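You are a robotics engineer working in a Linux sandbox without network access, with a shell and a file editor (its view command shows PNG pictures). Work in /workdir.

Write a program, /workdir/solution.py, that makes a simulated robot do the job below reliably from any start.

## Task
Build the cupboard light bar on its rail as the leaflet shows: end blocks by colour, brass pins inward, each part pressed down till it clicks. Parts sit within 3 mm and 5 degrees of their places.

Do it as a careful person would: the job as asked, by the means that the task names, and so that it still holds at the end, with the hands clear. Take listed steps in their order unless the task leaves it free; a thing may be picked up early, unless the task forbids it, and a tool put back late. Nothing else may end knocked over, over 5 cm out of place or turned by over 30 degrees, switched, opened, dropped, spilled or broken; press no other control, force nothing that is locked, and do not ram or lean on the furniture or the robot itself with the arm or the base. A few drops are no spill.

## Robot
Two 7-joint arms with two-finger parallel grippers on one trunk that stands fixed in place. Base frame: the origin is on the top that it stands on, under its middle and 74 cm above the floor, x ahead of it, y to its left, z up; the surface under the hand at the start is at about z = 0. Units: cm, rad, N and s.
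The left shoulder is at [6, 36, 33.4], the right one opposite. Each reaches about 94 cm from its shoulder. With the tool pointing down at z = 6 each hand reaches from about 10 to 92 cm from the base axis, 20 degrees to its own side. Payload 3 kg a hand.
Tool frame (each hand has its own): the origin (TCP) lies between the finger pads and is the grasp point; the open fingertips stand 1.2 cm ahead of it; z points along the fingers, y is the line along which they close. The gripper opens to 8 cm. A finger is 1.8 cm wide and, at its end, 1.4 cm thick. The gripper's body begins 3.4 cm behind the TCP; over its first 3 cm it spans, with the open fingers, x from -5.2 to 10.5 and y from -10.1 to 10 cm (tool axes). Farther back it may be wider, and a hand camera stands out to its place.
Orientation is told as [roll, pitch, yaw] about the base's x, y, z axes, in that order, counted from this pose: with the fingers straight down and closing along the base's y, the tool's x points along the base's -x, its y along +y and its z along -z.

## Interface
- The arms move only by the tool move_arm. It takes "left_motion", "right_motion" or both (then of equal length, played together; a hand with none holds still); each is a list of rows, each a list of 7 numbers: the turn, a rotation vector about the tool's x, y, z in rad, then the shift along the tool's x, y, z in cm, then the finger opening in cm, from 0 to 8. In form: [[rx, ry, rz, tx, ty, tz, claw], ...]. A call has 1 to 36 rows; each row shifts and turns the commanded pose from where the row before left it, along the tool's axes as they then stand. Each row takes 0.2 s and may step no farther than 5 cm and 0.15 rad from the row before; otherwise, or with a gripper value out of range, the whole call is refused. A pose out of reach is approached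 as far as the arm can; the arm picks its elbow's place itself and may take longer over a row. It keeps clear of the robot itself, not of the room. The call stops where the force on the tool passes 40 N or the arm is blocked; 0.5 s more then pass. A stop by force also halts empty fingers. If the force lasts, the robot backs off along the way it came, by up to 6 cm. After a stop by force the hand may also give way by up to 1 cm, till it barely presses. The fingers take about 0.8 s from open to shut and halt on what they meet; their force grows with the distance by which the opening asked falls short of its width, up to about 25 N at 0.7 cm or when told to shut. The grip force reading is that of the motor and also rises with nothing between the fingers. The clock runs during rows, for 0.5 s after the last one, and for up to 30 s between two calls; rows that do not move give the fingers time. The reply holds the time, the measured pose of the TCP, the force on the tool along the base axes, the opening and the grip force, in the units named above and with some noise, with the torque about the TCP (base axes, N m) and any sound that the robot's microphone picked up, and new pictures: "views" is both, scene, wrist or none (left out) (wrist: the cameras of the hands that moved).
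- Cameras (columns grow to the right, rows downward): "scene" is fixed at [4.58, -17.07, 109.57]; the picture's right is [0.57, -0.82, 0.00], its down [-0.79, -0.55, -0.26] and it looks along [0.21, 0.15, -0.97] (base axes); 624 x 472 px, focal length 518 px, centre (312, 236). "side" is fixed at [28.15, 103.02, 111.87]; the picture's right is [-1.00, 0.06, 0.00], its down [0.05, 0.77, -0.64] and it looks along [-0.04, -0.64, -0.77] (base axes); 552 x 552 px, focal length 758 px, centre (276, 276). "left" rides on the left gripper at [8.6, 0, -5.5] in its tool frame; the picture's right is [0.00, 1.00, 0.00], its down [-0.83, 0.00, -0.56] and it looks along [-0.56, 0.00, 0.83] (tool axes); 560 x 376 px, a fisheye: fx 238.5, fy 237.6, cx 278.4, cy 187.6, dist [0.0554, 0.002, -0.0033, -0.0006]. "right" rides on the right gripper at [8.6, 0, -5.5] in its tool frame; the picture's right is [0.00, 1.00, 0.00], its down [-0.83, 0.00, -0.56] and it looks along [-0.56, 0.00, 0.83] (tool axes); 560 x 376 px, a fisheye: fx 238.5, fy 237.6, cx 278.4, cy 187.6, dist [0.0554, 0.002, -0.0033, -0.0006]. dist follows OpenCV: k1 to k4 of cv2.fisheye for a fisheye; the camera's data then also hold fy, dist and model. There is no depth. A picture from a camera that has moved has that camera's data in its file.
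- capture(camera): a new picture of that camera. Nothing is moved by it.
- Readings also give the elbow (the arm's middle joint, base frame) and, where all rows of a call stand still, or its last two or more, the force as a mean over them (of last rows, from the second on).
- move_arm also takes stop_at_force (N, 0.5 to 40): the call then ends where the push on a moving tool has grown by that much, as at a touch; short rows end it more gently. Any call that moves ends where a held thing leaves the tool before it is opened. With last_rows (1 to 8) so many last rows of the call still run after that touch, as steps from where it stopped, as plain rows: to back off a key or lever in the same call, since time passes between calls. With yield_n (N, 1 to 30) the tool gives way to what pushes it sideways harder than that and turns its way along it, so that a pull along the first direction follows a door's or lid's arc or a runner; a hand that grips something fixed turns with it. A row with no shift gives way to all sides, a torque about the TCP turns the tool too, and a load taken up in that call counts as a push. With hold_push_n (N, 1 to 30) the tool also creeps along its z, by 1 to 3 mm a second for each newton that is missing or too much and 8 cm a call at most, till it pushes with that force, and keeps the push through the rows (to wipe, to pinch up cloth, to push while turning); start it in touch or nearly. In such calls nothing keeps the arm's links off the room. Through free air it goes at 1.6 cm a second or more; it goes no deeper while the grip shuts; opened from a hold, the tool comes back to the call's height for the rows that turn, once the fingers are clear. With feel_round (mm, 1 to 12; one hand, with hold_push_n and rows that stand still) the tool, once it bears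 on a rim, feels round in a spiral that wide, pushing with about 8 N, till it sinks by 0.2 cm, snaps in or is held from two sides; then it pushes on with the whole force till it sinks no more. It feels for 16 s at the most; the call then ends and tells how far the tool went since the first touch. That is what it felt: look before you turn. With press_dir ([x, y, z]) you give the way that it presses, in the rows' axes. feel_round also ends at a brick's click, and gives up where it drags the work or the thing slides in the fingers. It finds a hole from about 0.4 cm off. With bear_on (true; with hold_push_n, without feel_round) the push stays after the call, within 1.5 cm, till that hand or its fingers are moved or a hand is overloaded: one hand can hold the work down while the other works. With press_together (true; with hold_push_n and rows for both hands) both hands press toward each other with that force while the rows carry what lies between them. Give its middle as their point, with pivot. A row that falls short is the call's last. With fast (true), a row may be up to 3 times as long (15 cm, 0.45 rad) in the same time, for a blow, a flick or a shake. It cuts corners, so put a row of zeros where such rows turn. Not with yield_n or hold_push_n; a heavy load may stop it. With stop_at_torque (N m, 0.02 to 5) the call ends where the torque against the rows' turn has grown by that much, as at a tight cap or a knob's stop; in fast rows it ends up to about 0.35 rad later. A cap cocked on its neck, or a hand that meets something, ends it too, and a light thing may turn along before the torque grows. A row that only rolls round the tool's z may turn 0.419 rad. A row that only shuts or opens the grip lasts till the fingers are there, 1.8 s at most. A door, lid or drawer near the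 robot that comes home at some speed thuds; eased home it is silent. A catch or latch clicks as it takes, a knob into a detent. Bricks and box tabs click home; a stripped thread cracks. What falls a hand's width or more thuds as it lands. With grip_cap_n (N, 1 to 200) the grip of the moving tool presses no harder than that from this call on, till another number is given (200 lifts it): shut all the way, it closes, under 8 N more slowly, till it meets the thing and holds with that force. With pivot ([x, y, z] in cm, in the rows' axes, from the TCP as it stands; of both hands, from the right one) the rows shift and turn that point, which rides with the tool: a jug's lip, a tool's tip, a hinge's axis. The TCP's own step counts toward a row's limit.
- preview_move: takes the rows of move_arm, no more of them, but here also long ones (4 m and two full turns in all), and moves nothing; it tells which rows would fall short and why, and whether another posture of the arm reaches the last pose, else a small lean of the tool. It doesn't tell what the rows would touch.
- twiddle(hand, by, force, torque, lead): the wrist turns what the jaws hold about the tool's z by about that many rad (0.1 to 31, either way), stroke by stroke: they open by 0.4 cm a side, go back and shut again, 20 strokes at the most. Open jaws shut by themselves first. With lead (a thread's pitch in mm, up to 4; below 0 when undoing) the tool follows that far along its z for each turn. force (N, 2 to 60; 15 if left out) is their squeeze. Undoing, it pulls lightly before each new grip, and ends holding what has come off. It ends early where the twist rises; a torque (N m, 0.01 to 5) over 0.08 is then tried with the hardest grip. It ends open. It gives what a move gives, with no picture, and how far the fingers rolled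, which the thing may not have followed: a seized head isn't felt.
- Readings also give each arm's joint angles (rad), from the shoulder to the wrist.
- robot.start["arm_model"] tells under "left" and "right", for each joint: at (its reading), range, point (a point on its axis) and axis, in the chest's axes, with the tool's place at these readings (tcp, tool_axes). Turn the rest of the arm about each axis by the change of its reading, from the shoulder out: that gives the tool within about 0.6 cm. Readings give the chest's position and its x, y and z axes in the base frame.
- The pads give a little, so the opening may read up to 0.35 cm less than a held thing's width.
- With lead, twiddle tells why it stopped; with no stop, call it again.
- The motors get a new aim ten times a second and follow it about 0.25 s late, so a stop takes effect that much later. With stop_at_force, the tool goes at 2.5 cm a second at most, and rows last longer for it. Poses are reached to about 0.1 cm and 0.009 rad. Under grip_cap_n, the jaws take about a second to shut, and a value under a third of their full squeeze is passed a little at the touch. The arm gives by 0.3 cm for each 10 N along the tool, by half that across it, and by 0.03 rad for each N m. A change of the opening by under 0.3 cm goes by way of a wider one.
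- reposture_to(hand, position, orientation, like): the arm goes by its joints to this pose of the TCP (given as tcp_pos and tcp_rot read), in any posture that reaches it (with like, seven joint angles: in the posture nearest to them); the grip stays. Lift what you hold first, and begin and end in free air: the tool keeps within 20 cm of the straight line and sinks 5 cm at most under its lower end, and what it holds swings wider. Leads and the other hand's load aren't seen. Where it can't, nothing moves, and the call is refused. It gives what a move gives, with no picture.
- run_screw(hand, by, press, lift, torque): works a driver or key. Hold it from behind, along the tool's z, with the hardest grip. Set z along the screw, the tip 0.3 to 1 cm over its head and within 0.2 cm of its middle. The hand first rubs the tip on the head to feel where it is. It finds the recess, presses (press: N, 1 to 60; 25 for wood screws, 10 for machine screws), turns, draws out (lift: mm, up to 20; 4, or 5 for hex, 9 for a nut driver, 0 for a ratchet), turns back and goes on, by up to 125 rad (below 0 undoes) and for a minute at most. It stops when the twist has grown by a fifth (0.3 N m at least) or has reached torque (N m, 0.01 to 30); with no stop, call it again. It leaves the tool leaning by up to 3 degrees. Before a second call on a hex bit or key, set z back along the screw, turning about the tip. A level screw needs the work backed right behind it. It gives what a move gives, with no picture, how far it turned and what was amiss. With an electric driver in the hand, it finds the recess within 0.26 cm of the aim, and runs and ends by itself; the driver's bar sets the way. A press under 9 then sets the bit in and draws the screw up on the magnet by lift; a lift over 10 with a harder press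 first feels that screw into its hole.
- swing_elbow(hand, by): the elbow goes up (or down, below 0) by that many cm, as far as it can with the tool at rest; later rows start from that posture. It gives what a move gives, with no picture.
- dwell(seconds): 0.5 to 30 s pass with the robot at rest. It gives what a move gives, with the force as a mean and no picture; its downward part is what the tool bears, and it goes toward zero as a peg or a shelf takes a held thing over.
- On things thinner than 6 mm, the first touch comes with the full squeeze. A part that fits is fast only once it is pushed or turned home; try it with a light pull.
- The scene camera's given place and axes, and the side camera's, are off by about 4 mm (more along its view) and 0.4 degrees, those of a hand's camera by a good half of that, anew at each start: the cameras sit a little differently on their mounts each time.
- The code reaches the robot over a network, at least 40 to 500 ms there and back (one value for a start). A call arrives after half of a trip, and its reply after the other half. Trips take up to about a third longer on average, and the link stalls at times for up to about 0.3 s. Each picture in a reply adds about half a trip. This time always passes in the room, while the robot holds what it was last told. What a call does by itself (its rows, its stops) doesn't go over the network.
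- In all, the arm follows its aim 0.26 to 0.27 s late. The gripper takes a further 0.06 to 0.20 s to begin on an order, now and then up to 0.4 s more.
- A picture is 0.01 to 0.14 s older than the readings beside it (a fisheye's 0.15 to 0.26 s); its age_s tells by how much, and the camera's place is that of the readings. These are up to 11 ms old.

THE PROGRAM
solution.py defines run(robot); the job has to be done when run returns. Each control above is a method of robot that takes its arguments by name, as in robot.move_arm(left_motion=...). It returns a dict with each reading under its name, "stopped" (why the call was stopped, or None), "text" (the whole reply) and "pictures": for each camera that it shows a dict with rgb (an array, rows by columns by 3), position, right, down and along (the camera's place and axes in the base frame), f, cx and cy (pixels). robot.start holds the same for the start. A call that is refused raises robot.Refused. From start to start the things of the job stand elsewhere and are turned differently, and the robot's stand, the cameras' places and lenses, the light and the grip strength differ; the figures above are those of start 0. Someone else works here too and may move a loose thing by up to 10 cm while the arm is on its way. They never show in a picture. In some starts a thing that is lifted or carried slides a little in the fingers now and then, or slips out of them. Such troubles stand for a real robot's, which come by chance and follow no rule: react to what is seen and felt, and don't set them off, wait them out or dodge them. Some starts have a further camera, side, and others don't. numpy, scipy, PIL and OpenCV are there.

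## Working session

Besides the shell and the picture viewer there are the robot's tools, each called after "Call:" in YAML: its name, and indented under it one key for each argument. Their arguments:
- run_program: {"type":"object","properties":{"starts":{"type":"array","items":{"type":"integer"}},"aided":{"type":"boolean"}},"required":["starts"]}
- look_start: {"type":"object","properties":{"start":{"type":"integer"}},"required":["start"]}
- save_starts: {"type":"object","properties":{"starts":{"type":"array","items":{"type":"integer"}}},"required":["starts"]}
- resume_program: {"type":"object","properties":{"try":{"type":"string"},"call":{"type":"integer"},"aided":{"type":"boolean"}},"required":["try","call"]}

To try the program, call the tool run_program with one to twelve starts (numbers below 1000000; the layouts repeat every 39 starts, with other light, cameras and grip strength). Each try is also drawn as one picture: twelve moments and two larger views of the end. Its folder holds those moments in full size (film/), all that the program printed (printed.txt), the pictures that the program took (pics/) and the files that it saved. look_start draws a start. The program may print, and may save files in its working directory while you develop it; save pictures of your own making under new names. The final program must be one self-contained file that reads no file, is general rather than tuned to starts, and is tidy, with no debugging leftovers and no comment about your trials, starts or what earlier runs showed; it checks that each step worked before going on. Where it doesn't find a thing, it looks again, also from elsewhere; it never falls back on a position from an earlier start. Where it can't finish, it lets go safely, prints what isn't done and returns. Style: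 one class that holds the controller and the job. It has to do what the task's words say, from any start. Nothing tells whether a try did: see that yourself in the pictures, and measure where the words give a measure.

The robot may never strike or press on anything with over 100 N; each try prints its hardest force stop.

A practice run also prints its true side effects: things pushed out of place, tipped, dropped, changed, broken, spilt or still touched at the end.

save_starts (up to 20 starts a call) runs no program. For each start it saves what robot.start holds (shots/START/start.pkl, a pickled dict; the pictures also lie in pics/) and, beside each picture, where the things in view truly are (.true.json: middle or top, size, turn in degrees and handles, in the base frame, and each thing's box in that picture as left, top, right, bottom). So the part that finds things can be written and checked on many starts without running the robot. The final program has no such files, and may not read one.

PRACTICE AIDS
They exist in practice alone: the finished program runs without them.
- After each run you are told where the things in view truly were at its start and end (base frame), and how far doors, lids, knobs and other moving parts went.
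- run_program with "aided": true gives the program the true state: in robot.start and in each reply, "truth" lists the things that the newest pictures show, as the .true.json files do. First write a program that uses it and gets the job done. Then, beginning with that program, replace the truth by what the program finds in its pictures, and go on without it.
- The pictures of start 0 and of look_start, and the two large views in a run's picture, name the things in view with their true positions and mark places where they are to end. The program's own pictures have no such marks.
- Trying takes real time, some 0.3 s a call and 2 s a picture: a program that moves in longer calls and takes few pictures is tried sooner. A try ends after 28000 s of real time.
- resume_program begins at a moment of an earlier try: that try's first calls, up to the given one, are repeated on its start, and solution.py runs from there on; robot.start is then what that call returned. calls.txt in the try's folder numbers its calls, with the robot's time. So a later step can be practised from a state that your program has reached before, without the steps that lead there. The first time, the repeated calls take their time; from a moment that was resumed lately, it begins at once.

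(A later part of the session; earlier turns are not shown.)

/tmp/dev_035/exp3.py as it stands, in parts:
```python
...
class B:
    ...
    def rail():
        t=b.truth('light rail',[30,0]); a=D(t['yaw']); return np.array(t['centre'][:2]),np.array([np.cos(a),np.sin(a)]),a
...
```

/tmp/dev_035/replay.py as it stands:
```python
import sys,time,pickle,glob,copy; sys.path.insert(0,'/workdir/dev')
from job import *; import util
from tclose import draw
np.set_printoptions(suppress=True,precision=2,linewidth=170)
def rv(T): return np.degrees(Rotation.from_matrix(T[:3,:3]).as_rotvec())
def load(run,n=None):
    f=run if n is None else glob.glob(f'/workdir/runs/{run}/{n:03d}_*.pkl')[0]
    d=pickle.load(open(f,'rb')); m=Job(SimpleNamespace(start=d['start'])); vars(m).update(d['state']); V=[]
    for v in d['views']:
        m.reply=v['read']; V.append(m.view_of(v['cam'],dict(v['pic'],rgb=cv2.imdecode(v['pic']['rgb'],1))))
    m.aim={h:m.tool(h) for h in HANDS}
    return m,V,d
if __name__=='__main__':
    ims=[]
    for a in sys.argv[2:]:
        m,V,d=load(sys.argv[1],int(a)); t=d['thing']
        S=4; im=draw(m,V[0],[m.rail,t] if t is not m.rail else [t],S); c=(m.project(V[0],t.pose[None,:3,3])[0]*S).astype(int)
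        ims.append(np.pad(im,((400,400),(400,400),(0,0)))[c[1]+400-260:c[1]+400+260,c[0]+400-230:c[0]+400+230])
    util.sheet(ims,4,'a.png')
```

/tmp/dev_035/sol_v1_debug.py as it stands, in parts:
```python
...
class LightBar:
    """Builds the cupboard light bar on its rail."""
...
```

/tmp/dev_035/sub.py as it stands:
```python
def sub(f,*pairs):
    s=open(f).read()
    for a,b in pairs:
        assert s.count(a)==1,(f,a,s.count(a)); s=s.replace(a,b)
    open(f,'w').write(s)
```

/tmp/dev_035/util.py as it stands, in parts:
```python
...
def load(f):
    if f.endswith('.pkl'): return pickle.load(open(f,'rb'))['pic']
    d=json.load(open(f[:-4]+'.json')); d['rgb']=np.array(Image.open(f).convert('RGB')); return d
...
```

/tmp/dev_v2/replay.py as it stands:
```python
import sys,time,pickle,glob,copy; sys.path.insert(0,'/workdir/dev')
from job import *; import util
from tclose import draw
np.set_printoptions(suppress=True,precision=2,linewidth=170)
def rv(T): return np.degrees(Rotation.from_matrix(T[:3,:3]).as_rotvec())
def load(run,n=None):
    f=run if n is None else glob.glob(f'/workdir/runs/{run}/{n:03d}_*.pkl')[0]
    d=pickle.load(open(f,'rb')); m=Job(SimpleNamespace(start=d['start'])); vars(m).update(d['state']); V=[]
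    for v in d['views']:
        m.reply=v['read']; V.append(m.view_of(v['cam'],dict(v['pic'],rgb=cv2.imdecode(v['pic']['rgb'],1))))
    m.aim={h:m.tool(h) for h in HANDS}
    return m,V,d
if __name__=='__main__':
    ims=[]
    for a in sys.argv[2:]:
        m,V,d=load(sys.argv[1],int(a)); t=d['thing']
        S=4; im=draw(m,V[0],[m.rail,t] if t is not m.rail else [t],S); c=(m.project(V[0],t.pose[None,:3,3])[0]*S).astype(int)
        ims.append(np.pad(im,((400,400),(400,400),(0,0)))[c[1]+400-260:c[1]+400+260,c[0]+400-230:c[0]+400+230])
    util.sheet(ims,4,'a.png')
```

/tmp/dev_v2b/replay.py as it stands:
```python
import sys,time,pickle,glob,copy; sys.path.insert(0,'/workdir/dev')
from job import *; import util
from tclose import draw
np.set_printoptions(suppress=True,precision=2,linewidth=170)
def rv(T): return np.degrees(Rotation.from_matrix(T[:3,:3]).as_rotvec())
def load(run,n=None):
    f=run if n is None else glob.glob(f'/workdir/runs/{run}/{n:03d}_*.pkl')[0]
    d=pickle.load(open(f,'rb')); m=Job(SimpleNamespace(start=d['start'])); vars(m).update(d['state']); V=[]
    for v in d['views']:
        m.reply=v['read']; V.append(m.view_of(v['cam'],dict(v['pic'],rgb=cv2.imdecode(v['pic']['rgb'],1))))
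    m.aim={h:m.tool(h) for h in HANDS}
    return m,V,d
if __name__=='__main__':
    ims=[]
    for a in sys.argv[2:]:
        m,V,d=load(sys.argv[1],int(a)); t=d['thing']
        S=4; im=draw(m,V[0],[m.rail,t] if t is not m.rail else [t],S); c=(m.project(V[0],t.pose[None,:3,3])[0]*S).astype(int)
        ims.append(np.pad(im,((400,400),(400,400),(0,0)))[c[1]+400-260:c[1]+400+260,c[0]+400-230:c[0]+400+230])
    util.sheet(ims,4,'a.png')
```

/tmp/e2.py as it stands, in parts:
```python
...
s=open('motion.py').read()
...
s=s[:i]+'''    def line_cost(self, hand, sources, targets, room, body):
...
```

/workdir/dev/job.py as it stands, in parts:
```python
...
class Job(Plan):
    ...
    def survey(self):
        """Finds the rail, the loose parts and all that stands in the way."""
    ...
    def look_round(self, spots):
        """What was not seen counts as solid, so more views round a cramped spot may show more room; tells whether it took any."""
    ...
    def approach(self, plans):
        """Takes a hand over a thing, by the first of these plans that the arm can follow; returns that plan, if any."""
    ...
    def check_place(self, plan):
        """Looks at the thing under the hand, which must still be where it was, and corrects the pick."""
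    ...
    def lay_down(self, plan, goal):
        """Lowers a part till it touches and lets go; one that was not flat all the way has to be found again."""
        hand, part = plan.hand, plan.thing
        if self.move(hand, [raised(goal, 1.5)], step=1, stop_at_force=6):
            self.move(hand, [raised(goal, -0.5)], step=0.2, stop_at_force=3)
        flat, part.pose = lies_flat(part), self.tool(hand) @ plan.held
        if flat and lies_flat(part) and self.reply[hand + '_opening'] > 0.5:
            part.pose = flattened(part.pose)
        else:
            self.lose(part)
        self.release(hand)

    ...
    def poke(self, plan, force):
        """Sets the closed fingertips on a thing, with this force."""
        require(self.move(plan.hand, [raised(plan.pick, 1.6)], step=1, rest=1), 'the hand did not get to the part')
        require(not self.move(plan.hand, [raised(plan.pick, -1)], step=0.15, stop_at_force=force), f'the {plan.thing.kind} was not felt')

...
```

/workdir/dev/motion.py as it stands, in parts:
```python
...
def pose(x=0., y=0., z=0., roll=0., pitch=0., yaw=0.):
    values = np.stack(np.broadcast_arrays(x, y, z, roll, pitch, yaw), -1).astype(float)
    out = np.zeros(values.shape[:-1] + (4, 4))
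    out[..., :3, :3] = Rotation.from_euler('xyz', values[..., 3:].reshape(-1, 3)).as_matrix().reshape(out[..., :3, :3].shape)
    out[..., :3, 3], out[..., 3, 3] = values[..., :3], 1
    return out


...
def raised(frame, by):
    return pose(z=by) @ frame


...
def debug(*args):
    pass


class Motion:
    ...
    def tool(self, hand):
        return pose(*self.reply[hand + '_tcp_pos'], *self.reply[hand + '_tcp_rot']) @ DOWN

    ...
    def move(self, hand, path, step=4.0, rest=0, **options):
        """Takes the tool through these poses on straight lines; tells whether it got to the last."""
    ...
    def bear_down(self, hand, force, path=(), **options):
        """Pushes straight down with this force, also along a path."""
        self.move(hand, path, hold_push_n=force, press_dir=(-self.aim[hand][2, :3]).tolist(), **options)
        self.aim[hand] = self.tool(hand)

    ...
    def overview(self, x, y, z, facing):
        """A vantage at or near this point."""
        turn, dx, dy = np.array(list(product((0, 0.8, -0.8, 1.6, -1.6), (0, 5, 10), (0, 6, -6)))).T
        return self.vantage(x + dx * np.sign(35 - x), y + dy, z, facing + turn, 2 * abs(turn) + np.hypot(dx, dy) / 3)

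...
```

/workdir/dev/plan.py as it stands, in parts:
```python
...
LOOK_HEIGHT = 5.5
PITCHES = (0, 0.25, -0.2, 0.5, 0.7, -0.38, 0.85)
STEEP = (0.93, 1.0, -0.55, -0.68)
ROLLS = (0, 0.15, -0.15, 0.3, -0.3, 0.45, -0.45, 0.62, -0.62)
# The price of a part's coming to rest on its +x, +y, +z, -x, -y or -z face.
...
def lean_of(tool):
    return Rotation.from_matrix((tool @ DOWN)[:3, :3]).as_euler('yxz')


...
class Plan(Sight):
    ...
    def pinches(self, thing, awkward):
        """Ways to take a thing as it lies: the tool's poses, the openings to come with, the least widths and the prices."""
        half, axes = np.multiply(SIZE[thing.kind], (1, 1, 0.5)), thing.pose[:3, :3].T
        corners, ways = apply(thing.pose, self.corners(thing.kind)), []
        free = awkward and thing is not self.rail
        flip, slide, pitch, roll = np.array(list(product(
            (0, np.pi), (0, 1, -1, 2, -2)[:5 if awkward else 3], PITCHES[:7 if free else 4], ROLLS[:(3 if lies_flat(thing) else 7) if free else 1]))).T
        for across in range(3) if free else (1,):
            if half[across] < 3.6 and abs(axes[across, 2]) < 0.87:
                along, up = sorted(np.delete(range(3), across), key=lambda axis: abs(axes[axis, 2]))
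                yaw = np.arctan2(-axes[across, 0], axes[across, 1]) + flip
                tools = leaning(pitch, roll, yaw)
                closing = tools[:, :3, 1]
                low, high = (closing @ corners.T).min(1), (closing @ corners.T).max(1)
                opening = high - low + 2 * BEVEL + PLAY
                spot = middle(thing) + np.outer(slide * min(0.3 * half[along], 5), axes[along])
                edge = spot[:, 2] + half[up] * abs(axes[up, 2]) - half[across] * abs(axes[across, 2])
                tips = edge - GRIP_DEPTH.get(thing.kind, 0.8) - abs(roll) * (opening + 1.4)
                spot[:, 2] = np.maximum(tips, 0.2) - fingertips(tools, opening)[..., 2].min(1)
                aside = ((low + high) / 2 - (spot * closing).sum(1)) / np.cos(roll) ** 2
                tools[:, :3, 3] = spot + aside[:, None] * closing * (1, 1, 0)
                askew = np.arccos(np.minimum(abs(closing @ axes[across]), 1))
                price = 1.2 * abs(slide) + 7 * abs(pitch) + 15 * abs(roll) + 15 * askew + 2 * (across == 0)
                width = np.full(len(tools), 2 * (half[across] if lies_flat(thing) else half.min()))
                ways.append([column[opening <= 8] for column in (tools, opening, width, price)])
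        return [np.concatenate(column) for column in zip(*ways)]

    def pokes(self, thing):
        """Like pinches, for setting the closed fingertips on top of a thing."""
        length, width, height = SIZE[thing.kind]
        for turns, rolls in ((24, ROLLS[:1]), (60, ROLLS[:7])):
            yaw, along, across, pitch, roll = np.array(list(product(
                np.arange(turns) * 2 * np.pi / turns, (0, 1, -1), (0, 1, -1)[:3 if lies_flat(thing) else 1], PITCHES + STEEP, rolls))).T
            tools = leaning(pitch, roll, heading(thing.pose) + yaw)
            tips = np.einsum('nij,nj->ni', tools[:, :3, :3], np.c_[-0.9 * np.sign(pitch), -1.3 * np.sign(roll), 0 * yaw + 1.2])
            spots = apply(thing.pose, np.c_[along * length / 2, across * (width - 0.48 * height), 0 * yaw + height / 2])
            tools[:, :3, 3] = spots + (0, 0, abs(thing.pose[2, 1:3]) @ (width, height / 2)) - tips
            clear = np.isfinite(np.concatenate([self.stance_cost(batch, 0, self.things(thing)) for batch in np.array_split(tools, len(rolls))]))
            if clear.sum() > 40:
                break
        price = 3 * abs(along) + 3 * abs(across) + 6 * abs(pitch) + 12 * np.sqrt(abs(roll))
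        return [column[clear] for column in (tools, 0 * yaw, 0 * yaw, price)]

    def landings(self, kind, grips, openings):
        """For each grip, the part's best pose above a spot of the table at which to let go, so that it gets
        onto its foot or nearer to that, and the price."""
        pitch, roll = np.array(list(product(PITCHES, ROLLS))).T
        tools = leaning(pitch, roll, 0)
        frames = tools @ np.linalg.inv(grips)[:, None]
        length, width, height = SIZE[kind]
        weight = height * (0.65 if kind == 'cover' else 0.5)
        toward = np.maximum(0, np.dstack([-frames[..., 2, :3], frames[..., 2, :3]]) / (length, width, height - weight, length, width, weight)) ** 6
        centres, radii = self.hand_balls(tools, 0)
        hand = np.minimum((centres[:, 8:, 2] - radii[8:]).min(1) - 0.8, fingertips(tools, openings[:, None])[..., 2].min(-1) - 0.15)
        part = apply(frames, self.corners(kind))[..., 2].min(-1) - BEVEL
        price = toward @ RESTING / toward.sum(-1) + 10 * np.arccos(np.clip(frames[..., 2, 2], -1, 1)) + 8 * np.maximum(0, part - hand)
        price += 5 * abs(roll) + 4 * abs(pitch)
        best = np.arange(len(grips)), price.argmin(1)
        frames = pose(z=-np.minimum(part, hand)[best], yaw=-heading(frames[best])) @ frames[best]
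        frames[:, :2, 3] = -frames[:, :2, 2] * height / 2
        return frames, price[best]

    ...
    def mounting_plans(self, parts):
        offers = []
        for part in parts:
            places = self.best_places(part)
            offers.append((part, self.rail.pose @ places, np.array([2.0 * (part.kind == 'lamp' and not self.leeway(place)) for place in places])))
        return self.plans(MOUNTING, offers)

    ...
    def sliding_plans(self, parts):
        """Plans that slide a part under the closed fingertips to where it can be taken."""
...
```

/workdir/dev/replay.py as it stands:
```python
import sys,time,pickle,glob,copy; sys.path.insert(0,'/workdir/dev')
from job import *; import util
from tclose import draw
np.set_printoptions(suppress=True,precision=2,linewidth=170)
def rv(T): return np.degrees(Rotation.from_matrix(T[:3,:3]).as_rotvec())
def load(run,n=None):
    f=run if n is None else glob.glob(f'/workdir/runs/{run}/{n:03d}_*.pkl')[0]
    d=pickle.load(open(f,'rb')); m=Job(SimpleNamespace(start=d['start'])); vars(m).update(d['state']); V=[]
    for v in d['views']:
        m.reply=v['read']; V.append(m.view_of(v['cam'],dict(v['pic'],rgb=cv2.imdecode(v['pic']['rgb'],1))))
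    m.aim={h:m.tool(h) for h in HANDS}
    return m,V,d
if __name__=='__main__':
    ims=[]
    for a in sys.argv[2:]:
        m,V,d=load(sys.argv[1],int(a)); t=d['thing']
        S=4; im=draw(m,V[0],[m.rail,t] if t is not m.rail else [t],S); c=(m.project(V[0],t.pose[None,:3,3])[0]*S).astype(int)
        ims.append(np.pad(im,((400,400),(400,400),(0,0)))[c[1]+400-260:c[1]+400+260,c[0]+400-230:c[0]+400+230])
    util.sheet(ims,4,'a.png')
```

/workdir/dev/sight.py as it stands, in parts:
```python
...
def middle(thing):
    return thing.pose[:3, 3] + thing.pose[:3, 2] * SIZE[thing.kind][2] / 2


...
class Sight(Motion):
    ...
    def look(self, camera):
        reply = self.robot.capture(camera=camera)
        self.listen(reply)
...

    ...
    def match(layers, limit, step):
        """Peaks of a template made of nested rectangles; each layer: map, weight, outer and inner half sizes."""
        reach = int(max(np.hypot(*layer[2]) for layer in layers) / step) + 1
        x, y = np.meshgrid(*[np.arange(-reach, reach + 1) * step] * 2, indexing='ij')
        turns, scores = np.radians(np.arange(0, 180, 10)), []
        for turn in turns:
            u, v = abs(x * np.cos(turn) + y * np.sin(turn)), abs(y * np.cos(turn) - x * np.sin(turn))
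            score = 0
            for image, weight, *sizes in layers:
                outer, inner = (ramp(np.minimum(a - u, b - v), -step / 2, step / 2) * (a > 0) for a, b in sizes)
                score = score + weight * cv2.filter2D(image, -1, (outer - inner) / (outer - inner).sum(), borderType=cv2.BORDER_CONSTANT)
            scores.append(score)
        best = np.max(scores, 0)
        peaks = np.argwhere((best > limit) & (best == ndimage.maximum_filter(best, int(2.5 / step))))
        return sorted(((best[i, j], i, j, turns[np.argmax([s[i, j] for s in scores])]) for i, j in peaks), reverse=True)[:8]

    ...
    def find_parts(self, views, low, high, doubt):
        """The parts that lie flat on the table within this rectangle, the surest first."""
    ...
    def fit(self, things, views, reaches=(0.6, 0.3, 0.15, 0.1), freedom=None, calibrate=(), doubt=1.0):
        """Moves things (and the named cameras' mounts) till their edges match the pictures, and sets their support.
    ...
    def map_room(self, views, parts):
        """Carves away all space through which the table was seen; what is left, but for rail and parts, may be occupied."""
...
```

```bash
cd /workdir/dev; cat > z1.py <<'EOF'
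from twhy import *
import cProfile,pstats
def prof(f,n=12):
    p=cProfile.Profile(); p.enable(); r=f(); p.disable(); s=pstats.Stats(p); s.sort_stats('tottime')
    print('total %.1f'%s.total_tt)
    for k in s.fcn_list[:n]: v=s.stats[k]; print('   %6d %.2f %.2f'%(v[0],v[2],v[3]),k[2][:50],k[0][-20:],k[1])
    return r
m,V,d=prof(lambda:load('035_start6',1),6); y=m.rail.pose[1,3]
prof(lambda:m.find_parts(V,(0,y-55),(m.wall,y+55),1))
prof(lambda:m.map_room(V,m.loose),5)
for p in m.loose: vars(p).setdefault('detours',[]); vars(p).setdefault('refusals',[])
prof(lambda:next(m.mounting_plans([p for p in m.loose if p.kind=='lamp'])))
prof(lambda:m.overview(30,30,36,0),5)
EOF
python z1.py
```

```text
total 1.3
       14 0.31 0.54 colours workdir/dev/sight.py 168
      666 0.25 0.25 <method 'reduce' of 'numpy.ufunc' objects> ~ 0
       14 0.14 0.51 robot_in_view workdir/dev/sight.py 148
       14 0.11 0.36 hidden workdir/dev/sight.py 92
       14 0.07 0.07 <imdecode> ~ 0
       56 0.07 0.07 dstack /_shape_base_impl.py 676
total 18.1
      288 11.04 11.04 <filter2D> ~ 0
     1400 1.19 4.55 edges workdir/dev/sight.py 363
    24764 0.73 0.73 <method 'reduce' of 'numpy.ufunc' objects> ~ 0
     4752 0.63 1.30 project workdir/dev/sight.py 201
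        1 0.44 5.84 fit workdir/dev/sight.py 400
     4780 0.42 0.42 <remap> ~ 0
     8035 0.33 0.43 __getitem__ index_tricks_impl.py 344
        3 0.25 1.04 top_view workdir/dev/sight.py 213
     4347 0.18 0.26 polyval /_polynomial_impl.py 711
     1400 0.17 0.35 hidden workdir/dev/sight.py 92
     5156 0.16 0.48 norm py/linalg/_linalg.py 2623
     1094 0.14 0.14 <built-in method scipy.ndimage._nd_image.correlate ~ 0
total 2.9
       58 0.49 1.41 table_seen workdir/dev/sight.py 456
      812 0.49 0.71 project workdir/dev/sight.py 201
        1 0.45 0.45 <built-in method scipy.ndimage._nd_image.euclidean ~ 0
      104 0.29 0.29 <method 'reduce' of 'numpy.ufunc' objects> ~ 0
       48 0.17 0.49 box_gap workdir/dev/sight.py 507
total 3.4
      480 0.78 1.00 forward orkdir/dev/motion.py 113
       78 0.53 2.42 inverse orkdir/dev/motion.py 126
      444 0.48 0.50 svd py/linalg/_linalg.py 1689
      715 0.17 0.20 solve py/linalg/_linalg.py 382
     9571 0.12 0.12 <method 'reduce' of 'numpy.ufunc' objects> ~ 0
      127 0.09 0.09 <built-in method scipy.ndimage._nd_image.geometric ~ 0
      108 0.09 0.11 body_gap orkdir/dev/motion.py 191
     2172 0.08 0.15 box_gap workdir/dev/sight.py 507
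      140 0.07 0.08 pose orkdir/dev/motion.py 36
      216 0.06 0.06 <built-in method scipy.spatial._distance_pybind.cd ~ 0
     1102 0.06 0.06 stack /_core/shape_base.py 380
     3860 0.06 0.12 tile /_shape_base_impl.py 1211
total 0.4
       38 0.10 0.13 forward orkdir/dev/motion.py 113
        2 0.08 0.32 inverse orkdir/dev/motion.py 126
       30 0.07 0.07 svd py/linalg/_linalg.py 1689
       56 0.03 0.03 solve py/linalg/_linalg.py 382
        4 0.01 0.01 <built-in method scipy.ndimage._nd_image.geometric ~ 0
```

```bash
cd /workdir/dev; cat > z2.py <<'EOF'
import cv2,numpy as np,time
print(cv2.__version__,cv2.getNumThreads())
im=np.random.rand(300,440).astype(np.float32)
for n in (25,37,47,61):
  for dt in (np.float32,np.float64):
    k=np.random.rand(n,n).astype(dt)
    t=time.time(); [cv2.filter2D(im,-1,k,borderType=cv2.BORDER_CONSTANT) for _ in range(10)]; a=time.time()-t
    t=time.time(); [cv2.matchTemplate(np.pad(im,n//2),k.astype(np.float32),cv2.TM_CCORR) for _ in range(10)]; print(n,dt.__name__,'%.1f ms %.1f ms'%(a*100,(time.time()-t)*100))
print(abs(cv2.filter2D(im,-1,k,borderType=cv2.BORDER_CONSTANT)-cv2.matchTemplate(np.pad(im,n//2),k.astype(np.float32),cv2.TM_CCORR)).max())
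EOF
python z2.py; env | grep -i "thread\|OMP"
```

```text
4.12.0 2
25 float32 31.7 ms 2.1 ms
25 float64 32.1 ms 1.8 ms
37 float32 32.2 ms 2.6 ms
37 float64 32.0 ms 2.3 ms
47 float32 34.9 ms 3.4 ms
47 float64 38.3 ms 3.1 ms
61 float32 31.8 ms 3.1 ms
61 float64 30.5 ms 3.5 ms
0.00030517578
```

```bash
cd /workdir/dev; cat > z1.py <<'EOF'
from sub import sub
sub('sight.py',
("""                score = score + weight * cv2.filter2D(image, -1, (outer - inner) / (outer - inner).sum(), borderType=cv2.BORDER_CONSTANT)
""","""                score = score + weight * cv2.matchTemplate(np.pad(image, reach), np.float32((outer - inner) / (outer - inner).sum()), cv2.TM_CCORR)
"""))
EOF
PYTHONPATH=. python z1.py; cat clear.py; cat > slid.py <<'EOF'


def run(robot):
    m = LightBar(robot)
    m.survey()
    part = min((p for p in m.loose if p.kind != 'lamp'), key=lambda p: np.linalg.norm(p.pose[:2, 3] - (6, 36)))
    m.look_round([part.pose[:2, 3]])
    def tr(hand):
        r = robot.capture(camera=hand)
        t = min(r['truth'], key=lambda t: np.linalg.norm(np.array(t.get('middle', [99] * 3)) - middle(part)))
        return t.get('middle'), t.get('turn', t)
    for force, step in ((5, 0.3), (5, 0.08), (12, 0.3)):
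        plan = m.approach(m.sliding_plans([part]))
        if not plan: break
        m.check_place(plan); hand = plan.hand
        print('plan', part.kind, part.pose[:2, 3], (plan.drop @ plan.held)[:2, 3], lean_of(plan.pick), 'pick', plan.pick[:3, 3], force, step)
        m.poke(plan, 3)
        print(' poked', m.tool(hand)[:3, 3], m.reply[hand + '_force'], tr(hand))
        m.bear_down(hand, force, [m.aim[hand]] * 10)
        print(' borne', m.tool(hand)[:3, 3], m.reply[hand + '_force'], tr(hand))
        d = (plan.route[-1] - plan.route[0])[:3, 3]; d = d / np.linalg.norm(d)
        for k in range(3):
            m.bear_down(hand, force, [pose(*d * 0.8) @ m.aim[hand]], step=step, bear_on=True)
            print(' went', m.tool(hand)[:3, 3], m.reply[hand + '_force'], m.reply[hand + '_ft_torque'], m.reply['stopped'], tr(hand))
        m.move(hand, [raised(m.aim[hand], LOOK_HEIGHT)], step=1.5)
        mid, _ = tr(hand); part.pose[:2, 3] = mid[:2]
        v = m.look(hand); m.fit([part], [v], (0.6, 0.3, 0.15, 0.1))
EOF
python build.py slid.py
```

```text
def run(robot):
    m = LightBar(robot); done = []; bad = 0
    for _ in range(14):
        try:
            if m.stale: m.let_go(); m.survey()
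            if m.rail_goal is not None or any(not lies_flat(p) for p in m.loose): m.next_step(); continue
            near = lambda p: min(np.hypot(p.pose[0, 3] - 6, abs(p.pose[1, 3]) - 36), 99)
            hard = [p for p in m.loose if not any(p is d for d in done) and (p.detours or near(p) < 19.5)]
            if not hard: print('CLEAR'); return
            part = min(hard, key=near); plans = m.part_plans([part]); best = next(plans, None)
            if best and best.purpose == MOUNTING:
                debug(m, 'plan', best); done.append(part); continue
            m.carry_out(chain([best] if best else [], plans))
        except (RuntimeError, robot.Refused) as e:
            debug(m, 'setback', e); m.stale = True; bad += 1
            if bad >= 2: break
    print('NOT CLEAR')
1715 lines
```

Call:
run_program:
  starts: [30,23]
  aided: true

```text
start 30: the program crashed; ended at 146 s after 67 calls; force stops 0; side effects: none; picture: runs/036_start30/film.png
truly, at the start (base frame, cm): light rail middle [28.5, 15.5, 0.6], turned -90.0 degrees; lamp module middle [38.3, 52.2, 1.1], turned -5.0 degrees; lamp module middle [36.4, 23.8, 1.1], turned -87.0 degrees; lamp module middle [11.8, 19.5, 1.1], turned 78.0 degrees; lamp module middle [37.4, 10.3, 1.1], turned -104.0 degrees; power block middle [43.6, 44.8, 1.1], turned -146.0 degrees; sensor block middle [24.6, -15.4, 1.1], turned -101.0 degrees; link piece middle [53.4, 43.0, 0.7], turned 65.0 degrees; link piece middle [43.5, 2.2, 0.7], turned 13.0 degrees; link piece middle [20.2, -5.0, 0.7], turned 46.0 degrees; link piece middle [46.8, -16.1, 0.7], turned -83.0 degrees; link piece middle [15.8, 41.1, 0.7], turned -24.0 degrees; opal cover middle [44.6, 18.9, 1.2], turned -83.0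 degrees; opal cover middle [37.3, 33.9, 1.2], turned 155.0 degrees; opal cover middle [21.1, 6.6, 1.2], turned -113.0 degrees; opal cover middle [40.1, -9.2, 1.2], turned 108.0 degrees
truly, at the end (base frame, cm): light rail middle [28.5, 15.5, 0.6], turned -90.0 degrees; lamp module middle [38.3, 52.2, 1.1], turned -5.0 degrees; lamp module middle [36.4, 23.8, 1.1], turned -87.0 degrees; lamp module middle [11.8, 19.5, 1.1], turned 78.0 degrees; lamp module middle [37.4, 10.3, 1.1], turned -104.0 degrees; power block middle [43.6, 44.8, 1.1], turned -146.0 degrees; sensor block middle [24.6, -15.4, 1.1], turned -101.0 degrees; link piece middle [53.4, 43.0, 0.7], turned 65.0 degrees; link piece middle [43.5, 2.2, 0.7], turned 13.0 degrees; link piece middle [20.2, -5.0, 0.7], turned 46.0 degrees; link piece middle [46.8, -16.1, 0.7], turned -83.0 degrees; link piece middle [16.5, 40.7, 0.7], turned -24.0 degrees; opal cover middle [44.6, 18.9, 1.2], turned -83.0 degrees; opal cover middle [37.3, 33.9, 1.2], turned 155.0 degrees; opal cover middle [21.1, 6.6, 1.2], turned -113.0 degrees; opal cover middle [40.1, -9.2, 1.2], turned 108.0 degrees
plan link [15.81 41.16] [17.11 40.58] [ 1.    0.   -0.32] pick [17.04 40.92  2.81] 5 0.3
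 poked [17.08 40.89  2.82] [0.0, 1.0, 2.2] (None, {'name': 'light rail', 'centre': [28.5, 15.5, 0.6], 'size': [50.5, 4.4, 1.2], 'yaw': -90.0, 'tilt': 0, 'foot_top_z': [0.0, 1.2]})
 borne [17.08 40.89  2.81] [-0.3, 0.6, 5.1] (None, {'name': 'light rail', 'centre': [28.5, 15.5, 0.6], 'size': [50.5, 4.4, 1.2], 'yaw': -90.0, 'tilt': 0, 'foot_top_z': [0.0, 1.2]})
 went [17.8  40.61  2.81] [0.2, 0.7, 4.3] [-0.04, -0.02, 0.01] None (None, {'name': 'light rail', 'centre': [28.5, 15.5, 0.6], 'size': [50.5, 4.4, 1.2], 'yaw': -90.0, 'tilt': 0, 'foot_top_z': [0.0, 1.2]})
 went [18.58 40.23  2.75] [1.0, -1.2, 3.9] [0.0, 0.0, -0.02] None (None, {'name': 'light rail', 'centre': [28.5, 15.5, 0.6], 'size': [50.5, 4.4, 1.2], 'yaw': -90.0, 'tilt': 0, 'foot_top_z': [0.0, 1.2]})
 went [19.27 39.94  2.54] [-0.6, 0.5, 0.7] [-0.01, 0.0, -0.01] None (None, {'name': 'light rail', 'centre': [28.5, 15.5, 0.6], 'size': [50.5, 4.4, 1.2], 'yaw': -90.0, 'tilt': 0, 'foot_top_z': [0.0, 1.2]})
Traceback (most recent call last):
  File "solution.py", line 1713, in run
    mid, _ = tr(hand); part.pose[:2, 3] = mid[:2]
                                          ~~~^^^^
TypeError: 'NoneType' object is not subscriptable

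start 23: the program crashed; ended at 109 s after 64 calls; force stops 0; side effects: none; picture: runs/036_start23/film.png
truly, at the start (base frame, cm): light rail middle [19.6, 20.1, 0.6], turned -90.0 degrees; lamp module middle [46.4, 40.3, 1.1], turned -173.0 degrees; lamp module middle [27.1, 53.3, 1.1], turned 169.0 degrees; lamp module middle [27.1, 9.8, 1.1], turned -98.0 degrees; lamp module middle [25.0, -6.2, 1.1], turned -90.0 degrees; power block middle [36.7, 28.0, 1.1], turned -164.0 degrees; sensor block middle [35.2, -15.1, 1.1], turned 170.0 degrees; link piece middle [41.7, 48.1, 0.7], turned -112.0 degrees; link piece middle [29.6, 35.6, 0.7], turned -176.0 degrees; link piece middle [7.5, -11.4, 0.7], turned -134.0 degrees; link piece middle [33.5, -9.0, 0.7], turned -121.0 degrees; link piece middle [26.2, 43.3, 0.7], turned -16.0 degrees; opal cover middle [27.8, 26.5, 1.2], turned 22.0 degrees; opal cover middle [8.9, 24.3, 1.2], turned -1.0 degrees; opal cover middle [33.9, 6.8, 1.2], turned -109.0 degrees; opal cover middle [34.6, -3.0, 1.2], turned -176.0 degrees
truly, at the end (base frame, cm): light rail middle [19.6, 20.1, 0.6], turned -90.0 degrees; lamp module middle [46.4, 40.3, 1.1], turned -173.0 degrees; lamp module middle [27.1, 53.3, 1.1], turned 169.0 degrees; lamp module middle [27.1, 9.8, 1.1], turned -98.0 degrees; lamp module middle [25.0, -6.2, 1.1], turned -90.0 degrees; power block middle [36.7, 28.0, 1.1], turned -164.0 degrees; sensor block middle [35.2, -15.1, 1.1], turned 170.0 degrees; link piece middle [41.7, 48.1, 0.7], turned -112.0 degrees; link piece middle [29.6, 35.6, 0.7], turned -176.0 degrees; link piece middle [7.5, -11.4, 0.7], turned -134.0 degrees; link piece middle [33.5, -9.0, 0.7], turned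 -121.0 degrees; link piece middle [26.2, 43.3, 0.7], turned -16.0 degrees; opal cover middle [27.8, 26.5, 1.2], turned 22.0 degrees; opal cover middle [9.1, 24.0, 1.2], turned 0.0 degrees; opal cover middle [33.9, 6.8, 1.2], turned -109.0 degrees; opal cover middle [34.6, -3.0, 1.2], turned -176.0 degrees
plan cover [ 8.95 24.17] [14.55 18.51] [ 1.    0.   -1.32] pick [ 9.08 23.66  3.71] 5 0.3
 poked [ 9.04 23.68  3.7 ] [-0.7, 0.0, 1.1] (None, {'name': 'light rail', 'centre': [19.6, 20.1, 0.6], 'size': [50.5, 4.4, 1.2], 'yaw': -90.0, 'tilt': 0, 'foot_top_z': [0.0, 1.2]})
 borne [ 9.04 23.68  3.69] [-0.4, 0.2, 4.7] (None, {'name': 'light rail', 'centre': [19.6, 20.1, 0.6], 'size': [50.5, 4.4, 1.2], 'yaw': -90.0, 'tilt': 0, 'foot_top_z': [0.0, 1.2]})
 went [ 9.6  23.14  3.7 ] [-0.8, 0.6, 4.4] [0.03, 0.03, -0.01] None (None, {'name': 'light rail', 'centre': [19.6, 20.1, 0.6], 'size': [50.5, 4.4, 1.2], 'yaw': -90.0, 'tilt': 0, 'foot_top_z': [0.0, 1.2]})
 went [10.19 22.6   3.69] [-0.9, 0.3, 4.2] [0.03, 0.01, -0.03] None (None, {'name': 'light rail', 'centre': [19.6, 20.1, 0.6], 'size': [50.5, 4.4, 1.2], 'yaw': -90.0, 'tilt': 0, 'foot_top_z': [0.0, 1.2]})
 went [10.74 22.02  3.72] [-1.6, 0.1, 4.5] [0.01, 0.0, 0.01] None (None, {'name': 'light rail', 'centre': [19.6, 20.1, 0.6], 'size': [50.5, 4.4, 1.2], 'yaw': -90.0, 'tilt': 0, 'foot_top_z': [0.0, 1.2]})
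Traceback (most recent call last):
  File "solution.py", line 1713, in run
    mid, _ = tr(hand); part.pose[:2, 3] = mid[:2]
                                          ~~~^^^^
TypeError: 'NoneType' object is not subscriptable
```

```bash
cd /workdir/dev; cat > z1.py <<'EOF'
from sub import sub
sub('plan.py',
("""PITCHES = (0, 0.25, -0.2, 0.5, 0.7, -0.38, 0.85)
STEEP = (0.93, 1.0, -0.55, -0.68)
""","""PITCHES = (0, 0.25, -0.2, 0.5, 0.7, -0.38, 0.85, 0.93, 1.0, -0.55, -0.68)
# Leaning farther than this, a fingertip bears on its smooth edge and drags poorly.
SKID_PITCH = 0.9
"""),
("PITCHES[:7 if free else 4]","PITCHES[:9 if free else 4]"),
("PITCHES + STEEP, rolls","PITCHES, rolls"),
("6 * abs(pitch) + 12 * np.sqrt(abs(roll))","6 * abs(pitch) + 12 * np.sqrt(abs(roll)) + 18 * (pitch > SKID_PITCH)"),
("list(product(PITCHES, ROLLS))","list(product(PITCHES[:9], ROLLS))"),
("            if clear.sum() > 40:","            if (clear & (pitch < SKID_PITCH)).sum() > 40:"),
)
sub('job.py',
("""        hand, part = plan.hand, plan.thing
        self.stale = True
        self.poke(plan, 3)
        self.bear_down(hand, 5, [self.aim[hand]] * 10 + [pose(*(plan.route[-1] - plan.route[0])[:3, 3]) @ self.aim[hand]], step=0.3)
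        part.pose = plan.drop @ plan.held
""","""        \"\"\"Drags a part under the fingertips, for no longer than they stay on top of it.\"\"\"
        hand, part, shift = plan.hand, plan.thing, (plan.drop - plan.pick)[:3, 3]
        self.stale = True
        self.poke(plan, 3)
        self.bear_down(hand, 5, rest=10, bear_on=True)
        height, strokes = self.aim[hand][2, 3], int(np.linalg.norm(shift) / 1.2) + 1
        for _ in range(strokes):
            self.bear_down(hand, 5, [pose(*shift / strokes) @ self.aim[hand]], step=0.3, bear_on=True)
            if self.reply['stopped'] or abs(self.aim[hand][2, 3] - height) > 0.2:
                break
            part.pose = pose(*shift / strokes) @ part.pose
        debug(self, f'slid {self.aim[hand][:3, 3] - plan.pick[:3, 3]} of {shift}')
"""))
EOF
PYTHONPATH=. python z1.py; python twhy.py 035_start16 34 17.3 34; python twhy.py 035_start30 40 15.7 41.2;  python twhy.py 035_start0 40 33.7 43.8 m; python twhy.py 035_start23 50 8.9 24.2; python twhy.py 035_start10 43 12.5 23.5
```

```text
link [17.34 33.96] -0.0 wall 74.5
   pinch 540 room ok 193 body ok 10 best body 0.8 both 0 best min -0.9 stance ok 0 
   poke 159 room ok 159 body ok 159 best body 1.2 both 159 best min 1.1 stance ok 159 | left ik 1123 room 1123 body 846 best 22.0 | right ik 885 room 885 body 541 best 21.9 
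   SLIDE link [17. 34.] -> [21. 30.]  right cost 50.1 grip [ 0.4 -0.8  3.2] [ 0.85 -0.3 ] [ 0.85 -0.3 ] q [1.2 0.8 0.  1.6 1.1 1.  1.3] 7.4s
   SLIDE link [17. 34.] -> [21. 30.]  right cost 50.1 grip [ 0.4 -0.8  3.2] [ 0.85 -0.3 ] [ 0.85 -0.3 ] q [1.2 0.8 0.  1.6 1.1 1.  1.3] 7.4s
   SLIDE link [17. 34.] -> [21. 30.]  right cost 51.2 grip [ 0.4 -1.   3.2] [ 0.85 -0.3 ] [ 0.85 -0.3 ] q [1.2 0.8 0.  1.6 1.1 1.  1.3] 7.4s
link [15.73 41.15] 155.0 wall 75.0
   pinch 540 room ok 255 body ok 0 best body -1.0 both 0 best min -1.1 stance ok 0 
   poke 13 room ok 13 body ok 13 best body 0.4 both 13 best min 0.4 stance ok 13 | left ik 96 room 95 body 87 best 32.8 | right ik 27 room 27 body 25 best 40.0 
   SLIDE link [16. 41.] -> [24. 41.]  left cost 81.6 grip [-1.2 -0.2  2.8] [1. 0.] [1. 0.] q [-0.1  0.1 -0.   2.9 -0.2  1.1 -0. ] 5.9s
   SLIDE link [16. 41.] -> [24. 41.]  left cost 81.6 grip [-1.2 -0.2  2.8] [1. 0.] [1. 0.] q [-0.1  0.1 -0.   2.9 -0.2  1.1 -0. ] 5.9s
   SLIDE link [16. 41.] -> [24. 41.]  left cost 83.9 grip [-1.2 -0.4  2.8] [1. 0.] [1. 0.] q [-0.1  0.1 -0.   2.9 -0.2  1.1 -0. ] 6.5s
link [33.67 43.79] 89.0 wall 75.0
   pinch 540 room ok 1 body ok 499 best body 17.3 both 1 best min 0.4 stance ok 1 | left ik 7 room 1 body 7 best 18.2 | right ik 0 room 0 body 0 best inf 
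   poke 974 room ok 974 body ok 974 best body 15.1 both 974 best min 2.8 stance ok 974 | left ik 7822 room 7804 body 6082 best 7.9 | right ik 4750 room 4711 body 3421 best 9.7 
   SLIDE link [34. 44.] -> [37. 36.]  left cost 22.7 grip [-1.  -0.1  2.9] [0.85 0.  ] [0.85 0.  ] q [-0.1  0.1  0.2  2.8 -0.9  1.  -0.2] 8.6s
   SLIDE link [34. 44.] -> [37. 36.]  left cost 22.7 grip [-1.  -0.1  2.9] [0.85 0.  ] [0.85 0.  ] q [-0.1  0.1  0.2  2.8 -0.9  1.  -0.2] 8.6s
   SLIDE link [34. 44.] -> [37. 36.]  left cost 22.8 grip [-0.3 -0.1  2.9] [0.85 0.  ] [0.85 0.  ] q [-0.1  0.1  0.1  2.8 -0.9  1.  -0.3] 8.6s
     27 29 30 32 33 35 36 38 39 41 42 44 45 47 48 50 51 53 54 56 57 59 60 62 63 65 66 68
 19   .  .  .  .  .  .  .  .  .  3 11  5  4  .  .  .  .  .  . 11 11 10 10  9  9 10  9  9
 21   .  .  .  .  .  .  .  .  .  .  .  .  .  .  .  .  .  .  . 12 12 11 11 10 10  9  8  8
 22   .  .  .  .  .  .  .  .  .  .  .  .  .  .  .  .  .  .  . 11 11 10  9 11 11 10  9  9
 24   .  .  .  .  .  .  .  .  .  . 10 14 13 11  8  8  8  6  .  7  7  7  7  7  7  8  7  8
 25   .  .  .  .  .  .  .  .  .  . 10 20 18 12 10 10  8  6  0  .  .  .  .  .  .  .  .  .
 27   .  .  .  .  .  .  .  .  .  . 12 20 17 13 11 11  9  7  1  .  .  .  .  .  .  .  .  .
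 28   .  .  .  .  .  .  .  .  .  .  9  9  9 10  9  9  8  7  2  .  .  .  .  .  .  .  .  .
 30   .  .  .  .  .  .  .  .  .  .  .  3  4  4  4  3  1  .  .  .  .  .  .  .  .  .  .  .
 31   .  .  .  .  .  .  .  .  .  .  .  .  .  .  .  .  .  .  .  .  .  .  .  .  .  .  .  .
 33   .  .  .  .  .  .  .  .  .  .  .  .  .  .  .  .  .  .  .  .  .  .  .  .  .  .  .  .
 34   .  .  .  .  .  .  .  .  .  .  .  .  .  .  .  .  .  .  .  .  .  .  .  .  .  .  .  .
 36   .  .  .  .  .  .  .  .  .  .  .  .  .  .  2  2  2  2  2  2  2  2  2  2  2  2  2  2
 37   .  .  .  .  .  .  .  .  .  .  .  .  .  .  5  5  5  5  5  5  5  5  5  5  5  5  5  5
 39   .  .  .  .  .  .  .  .  .  .  .  .  .  .  8  8  8  8  8  9  9  8  9  9  8  9  9  9
 40   .  .  .  .  .  .  .  .  .  .  .  .  .  . 12 12 12 12 12 12 12 12 12 12 12 12 12 12
 42   .  .  .  .  .  .  .  .  .  .  .  .  .  . 15 15 15 15 15 15 15 15 16 15 15 16 16 16
 43   .  .  .  .  .  .  .  .  .  .  .  .  .  . 18 16 18 19 19 19 19 16 17 19 29 25 29 25
 45   .  .  .  .  .  .  .  .  .  .  .  .  .  . 22 22 19 22 22 22 22 22 13 28 29 29 27 27
 46   .  .  .  .  .  .  .  .  .  .  .  .  .  . 20 23 19 24 28 29 23 23 11 23 27 27 29 27
 48   .  .  .  .  .  .  .  .  .  .  .  .  .  . 18 15 18 29 29 29 29 22 21 18 24 29 26 28
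 49   .  .  .  .  .  .  .  .  .  .  .  .  .  . 14 16 13 28 29 29 28 29 21 10 17 25 29 29
 51   .  .  .  .  .  .  .  .  .  .  .  .  .  . 11 12  8 15 23 26 27 27 19  5 18 20 26 29
 52   1  .  .  .  .  .  .  .  .  .  .  .  .  .  7  8  4 11 14 17 22 23 12 12 18 16 20 26
 54   4  1  .  .  .  .  .  .  .  .  .  .  .  .  3  5  1  7  9  8 13 17  9  9 11 11 18 17
 55   6  4  .  .  .  .  .  .  .  .  .  .  .  .  .  1  .  3  5  4  6  7  4  7  8  7 18 11
 57   8  7  .  .  .  .  .  .  .  .  .  .  .  .  .  .  .  1  2  2  4  5  .  0  2  5 12 18
 58  11  9  .  .  .  .  .  .  .  .  .  .  .  .  .  .  .  .  0  .  2  2  .  .  .  .  5 11
cover [ 8.87 24.17] -0.0 wall 64.5
   pinch 360 room ok 360 body ok 7 best body 0.8 both 7 best min 0.8 stance ok 7 | left ik 49 room 49 body 40 best 14.5 | right ik 10 room 10 body 6 best 18.5 
   poke 154 room ok 154 body ok 154 best body 2.4 both 154 best min 2.4 stance ok 154 | left ik 924 room 924 body 724 best 10.0 | right ik 1133 room 1131 body 649 best 8.4 
   LAY cover [ 9. 24.] -> [34. 20.]  left cost 25.5 grip [-0.  -1.1  2.5] [0.85 0.  ] [0.85 0.  ] q [-0.3  1.1  1.3  2.9 -1.   1.6  0.7] 7.2s
   LAY cover [ 9. 24.] -> [34. 22.]  left cost 25.8 grip [-0.  -1.1  2.5] [0.85 0.  ] [0.85 0.  ] q [-0.3  1.1  1.3  2.9 -1.   1.6  0.7] 7.2s
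   LAY cover [ 9. 24.] -> [34. 24.]  left cost 26.5 grip [-0.  -1.1  2.5] [0.85 0.  ] [0.85 0.  ] q [ 1.5  0.  -0.   3.  -0.1  1.  -0. ] 7.2s
link [12.48 23.52] 58.0 wall 75.0
   pinch 540 room ok 540 body ok 70 best body 2.2 both 70 best min 2.2 stance ok 55 | left ik 285 room 285 body 222 best 8.2 | right ik 381 room 381 body 235 best 7.3 
   poke 347 room ok 347 body ok 347 best body 3.6 both 347 best min 3.6 stance ok 347 | left ik 2110 room 2105 body 1737 best 6.0 | right ik 2528 room 2489 body 1566 best 4.5 
   LAY link [12. 24.] -> [38. 37.]  right cost 14.7 grip [-0.  0.  2.] [-0.38  0.  ] [-0.38 -0.  ] q [ 0.6  0.7  0.7  2.1 -0.3  0.4 -1.1] 8.6s
   LAY link [12. 24.] -> [38. 37.]  right cost 14.8 grip [-0.  0.  2.] [-0.38  0.  ] [-0.38  0.  ] q [ 0.8  0.6  0.6  2.1  0.   0.4 -1.3] 8.6s
   LAY link [12. 24.] -> [38. 37.]  right cost 14.6 grip [-0.  -0.3  2. ] [-0.38  0.  ] [-0.38 -0.  ] q [ 0.6  0.7  0.7  2.1 -0.2  0.4 -1.1] 10.4s
```

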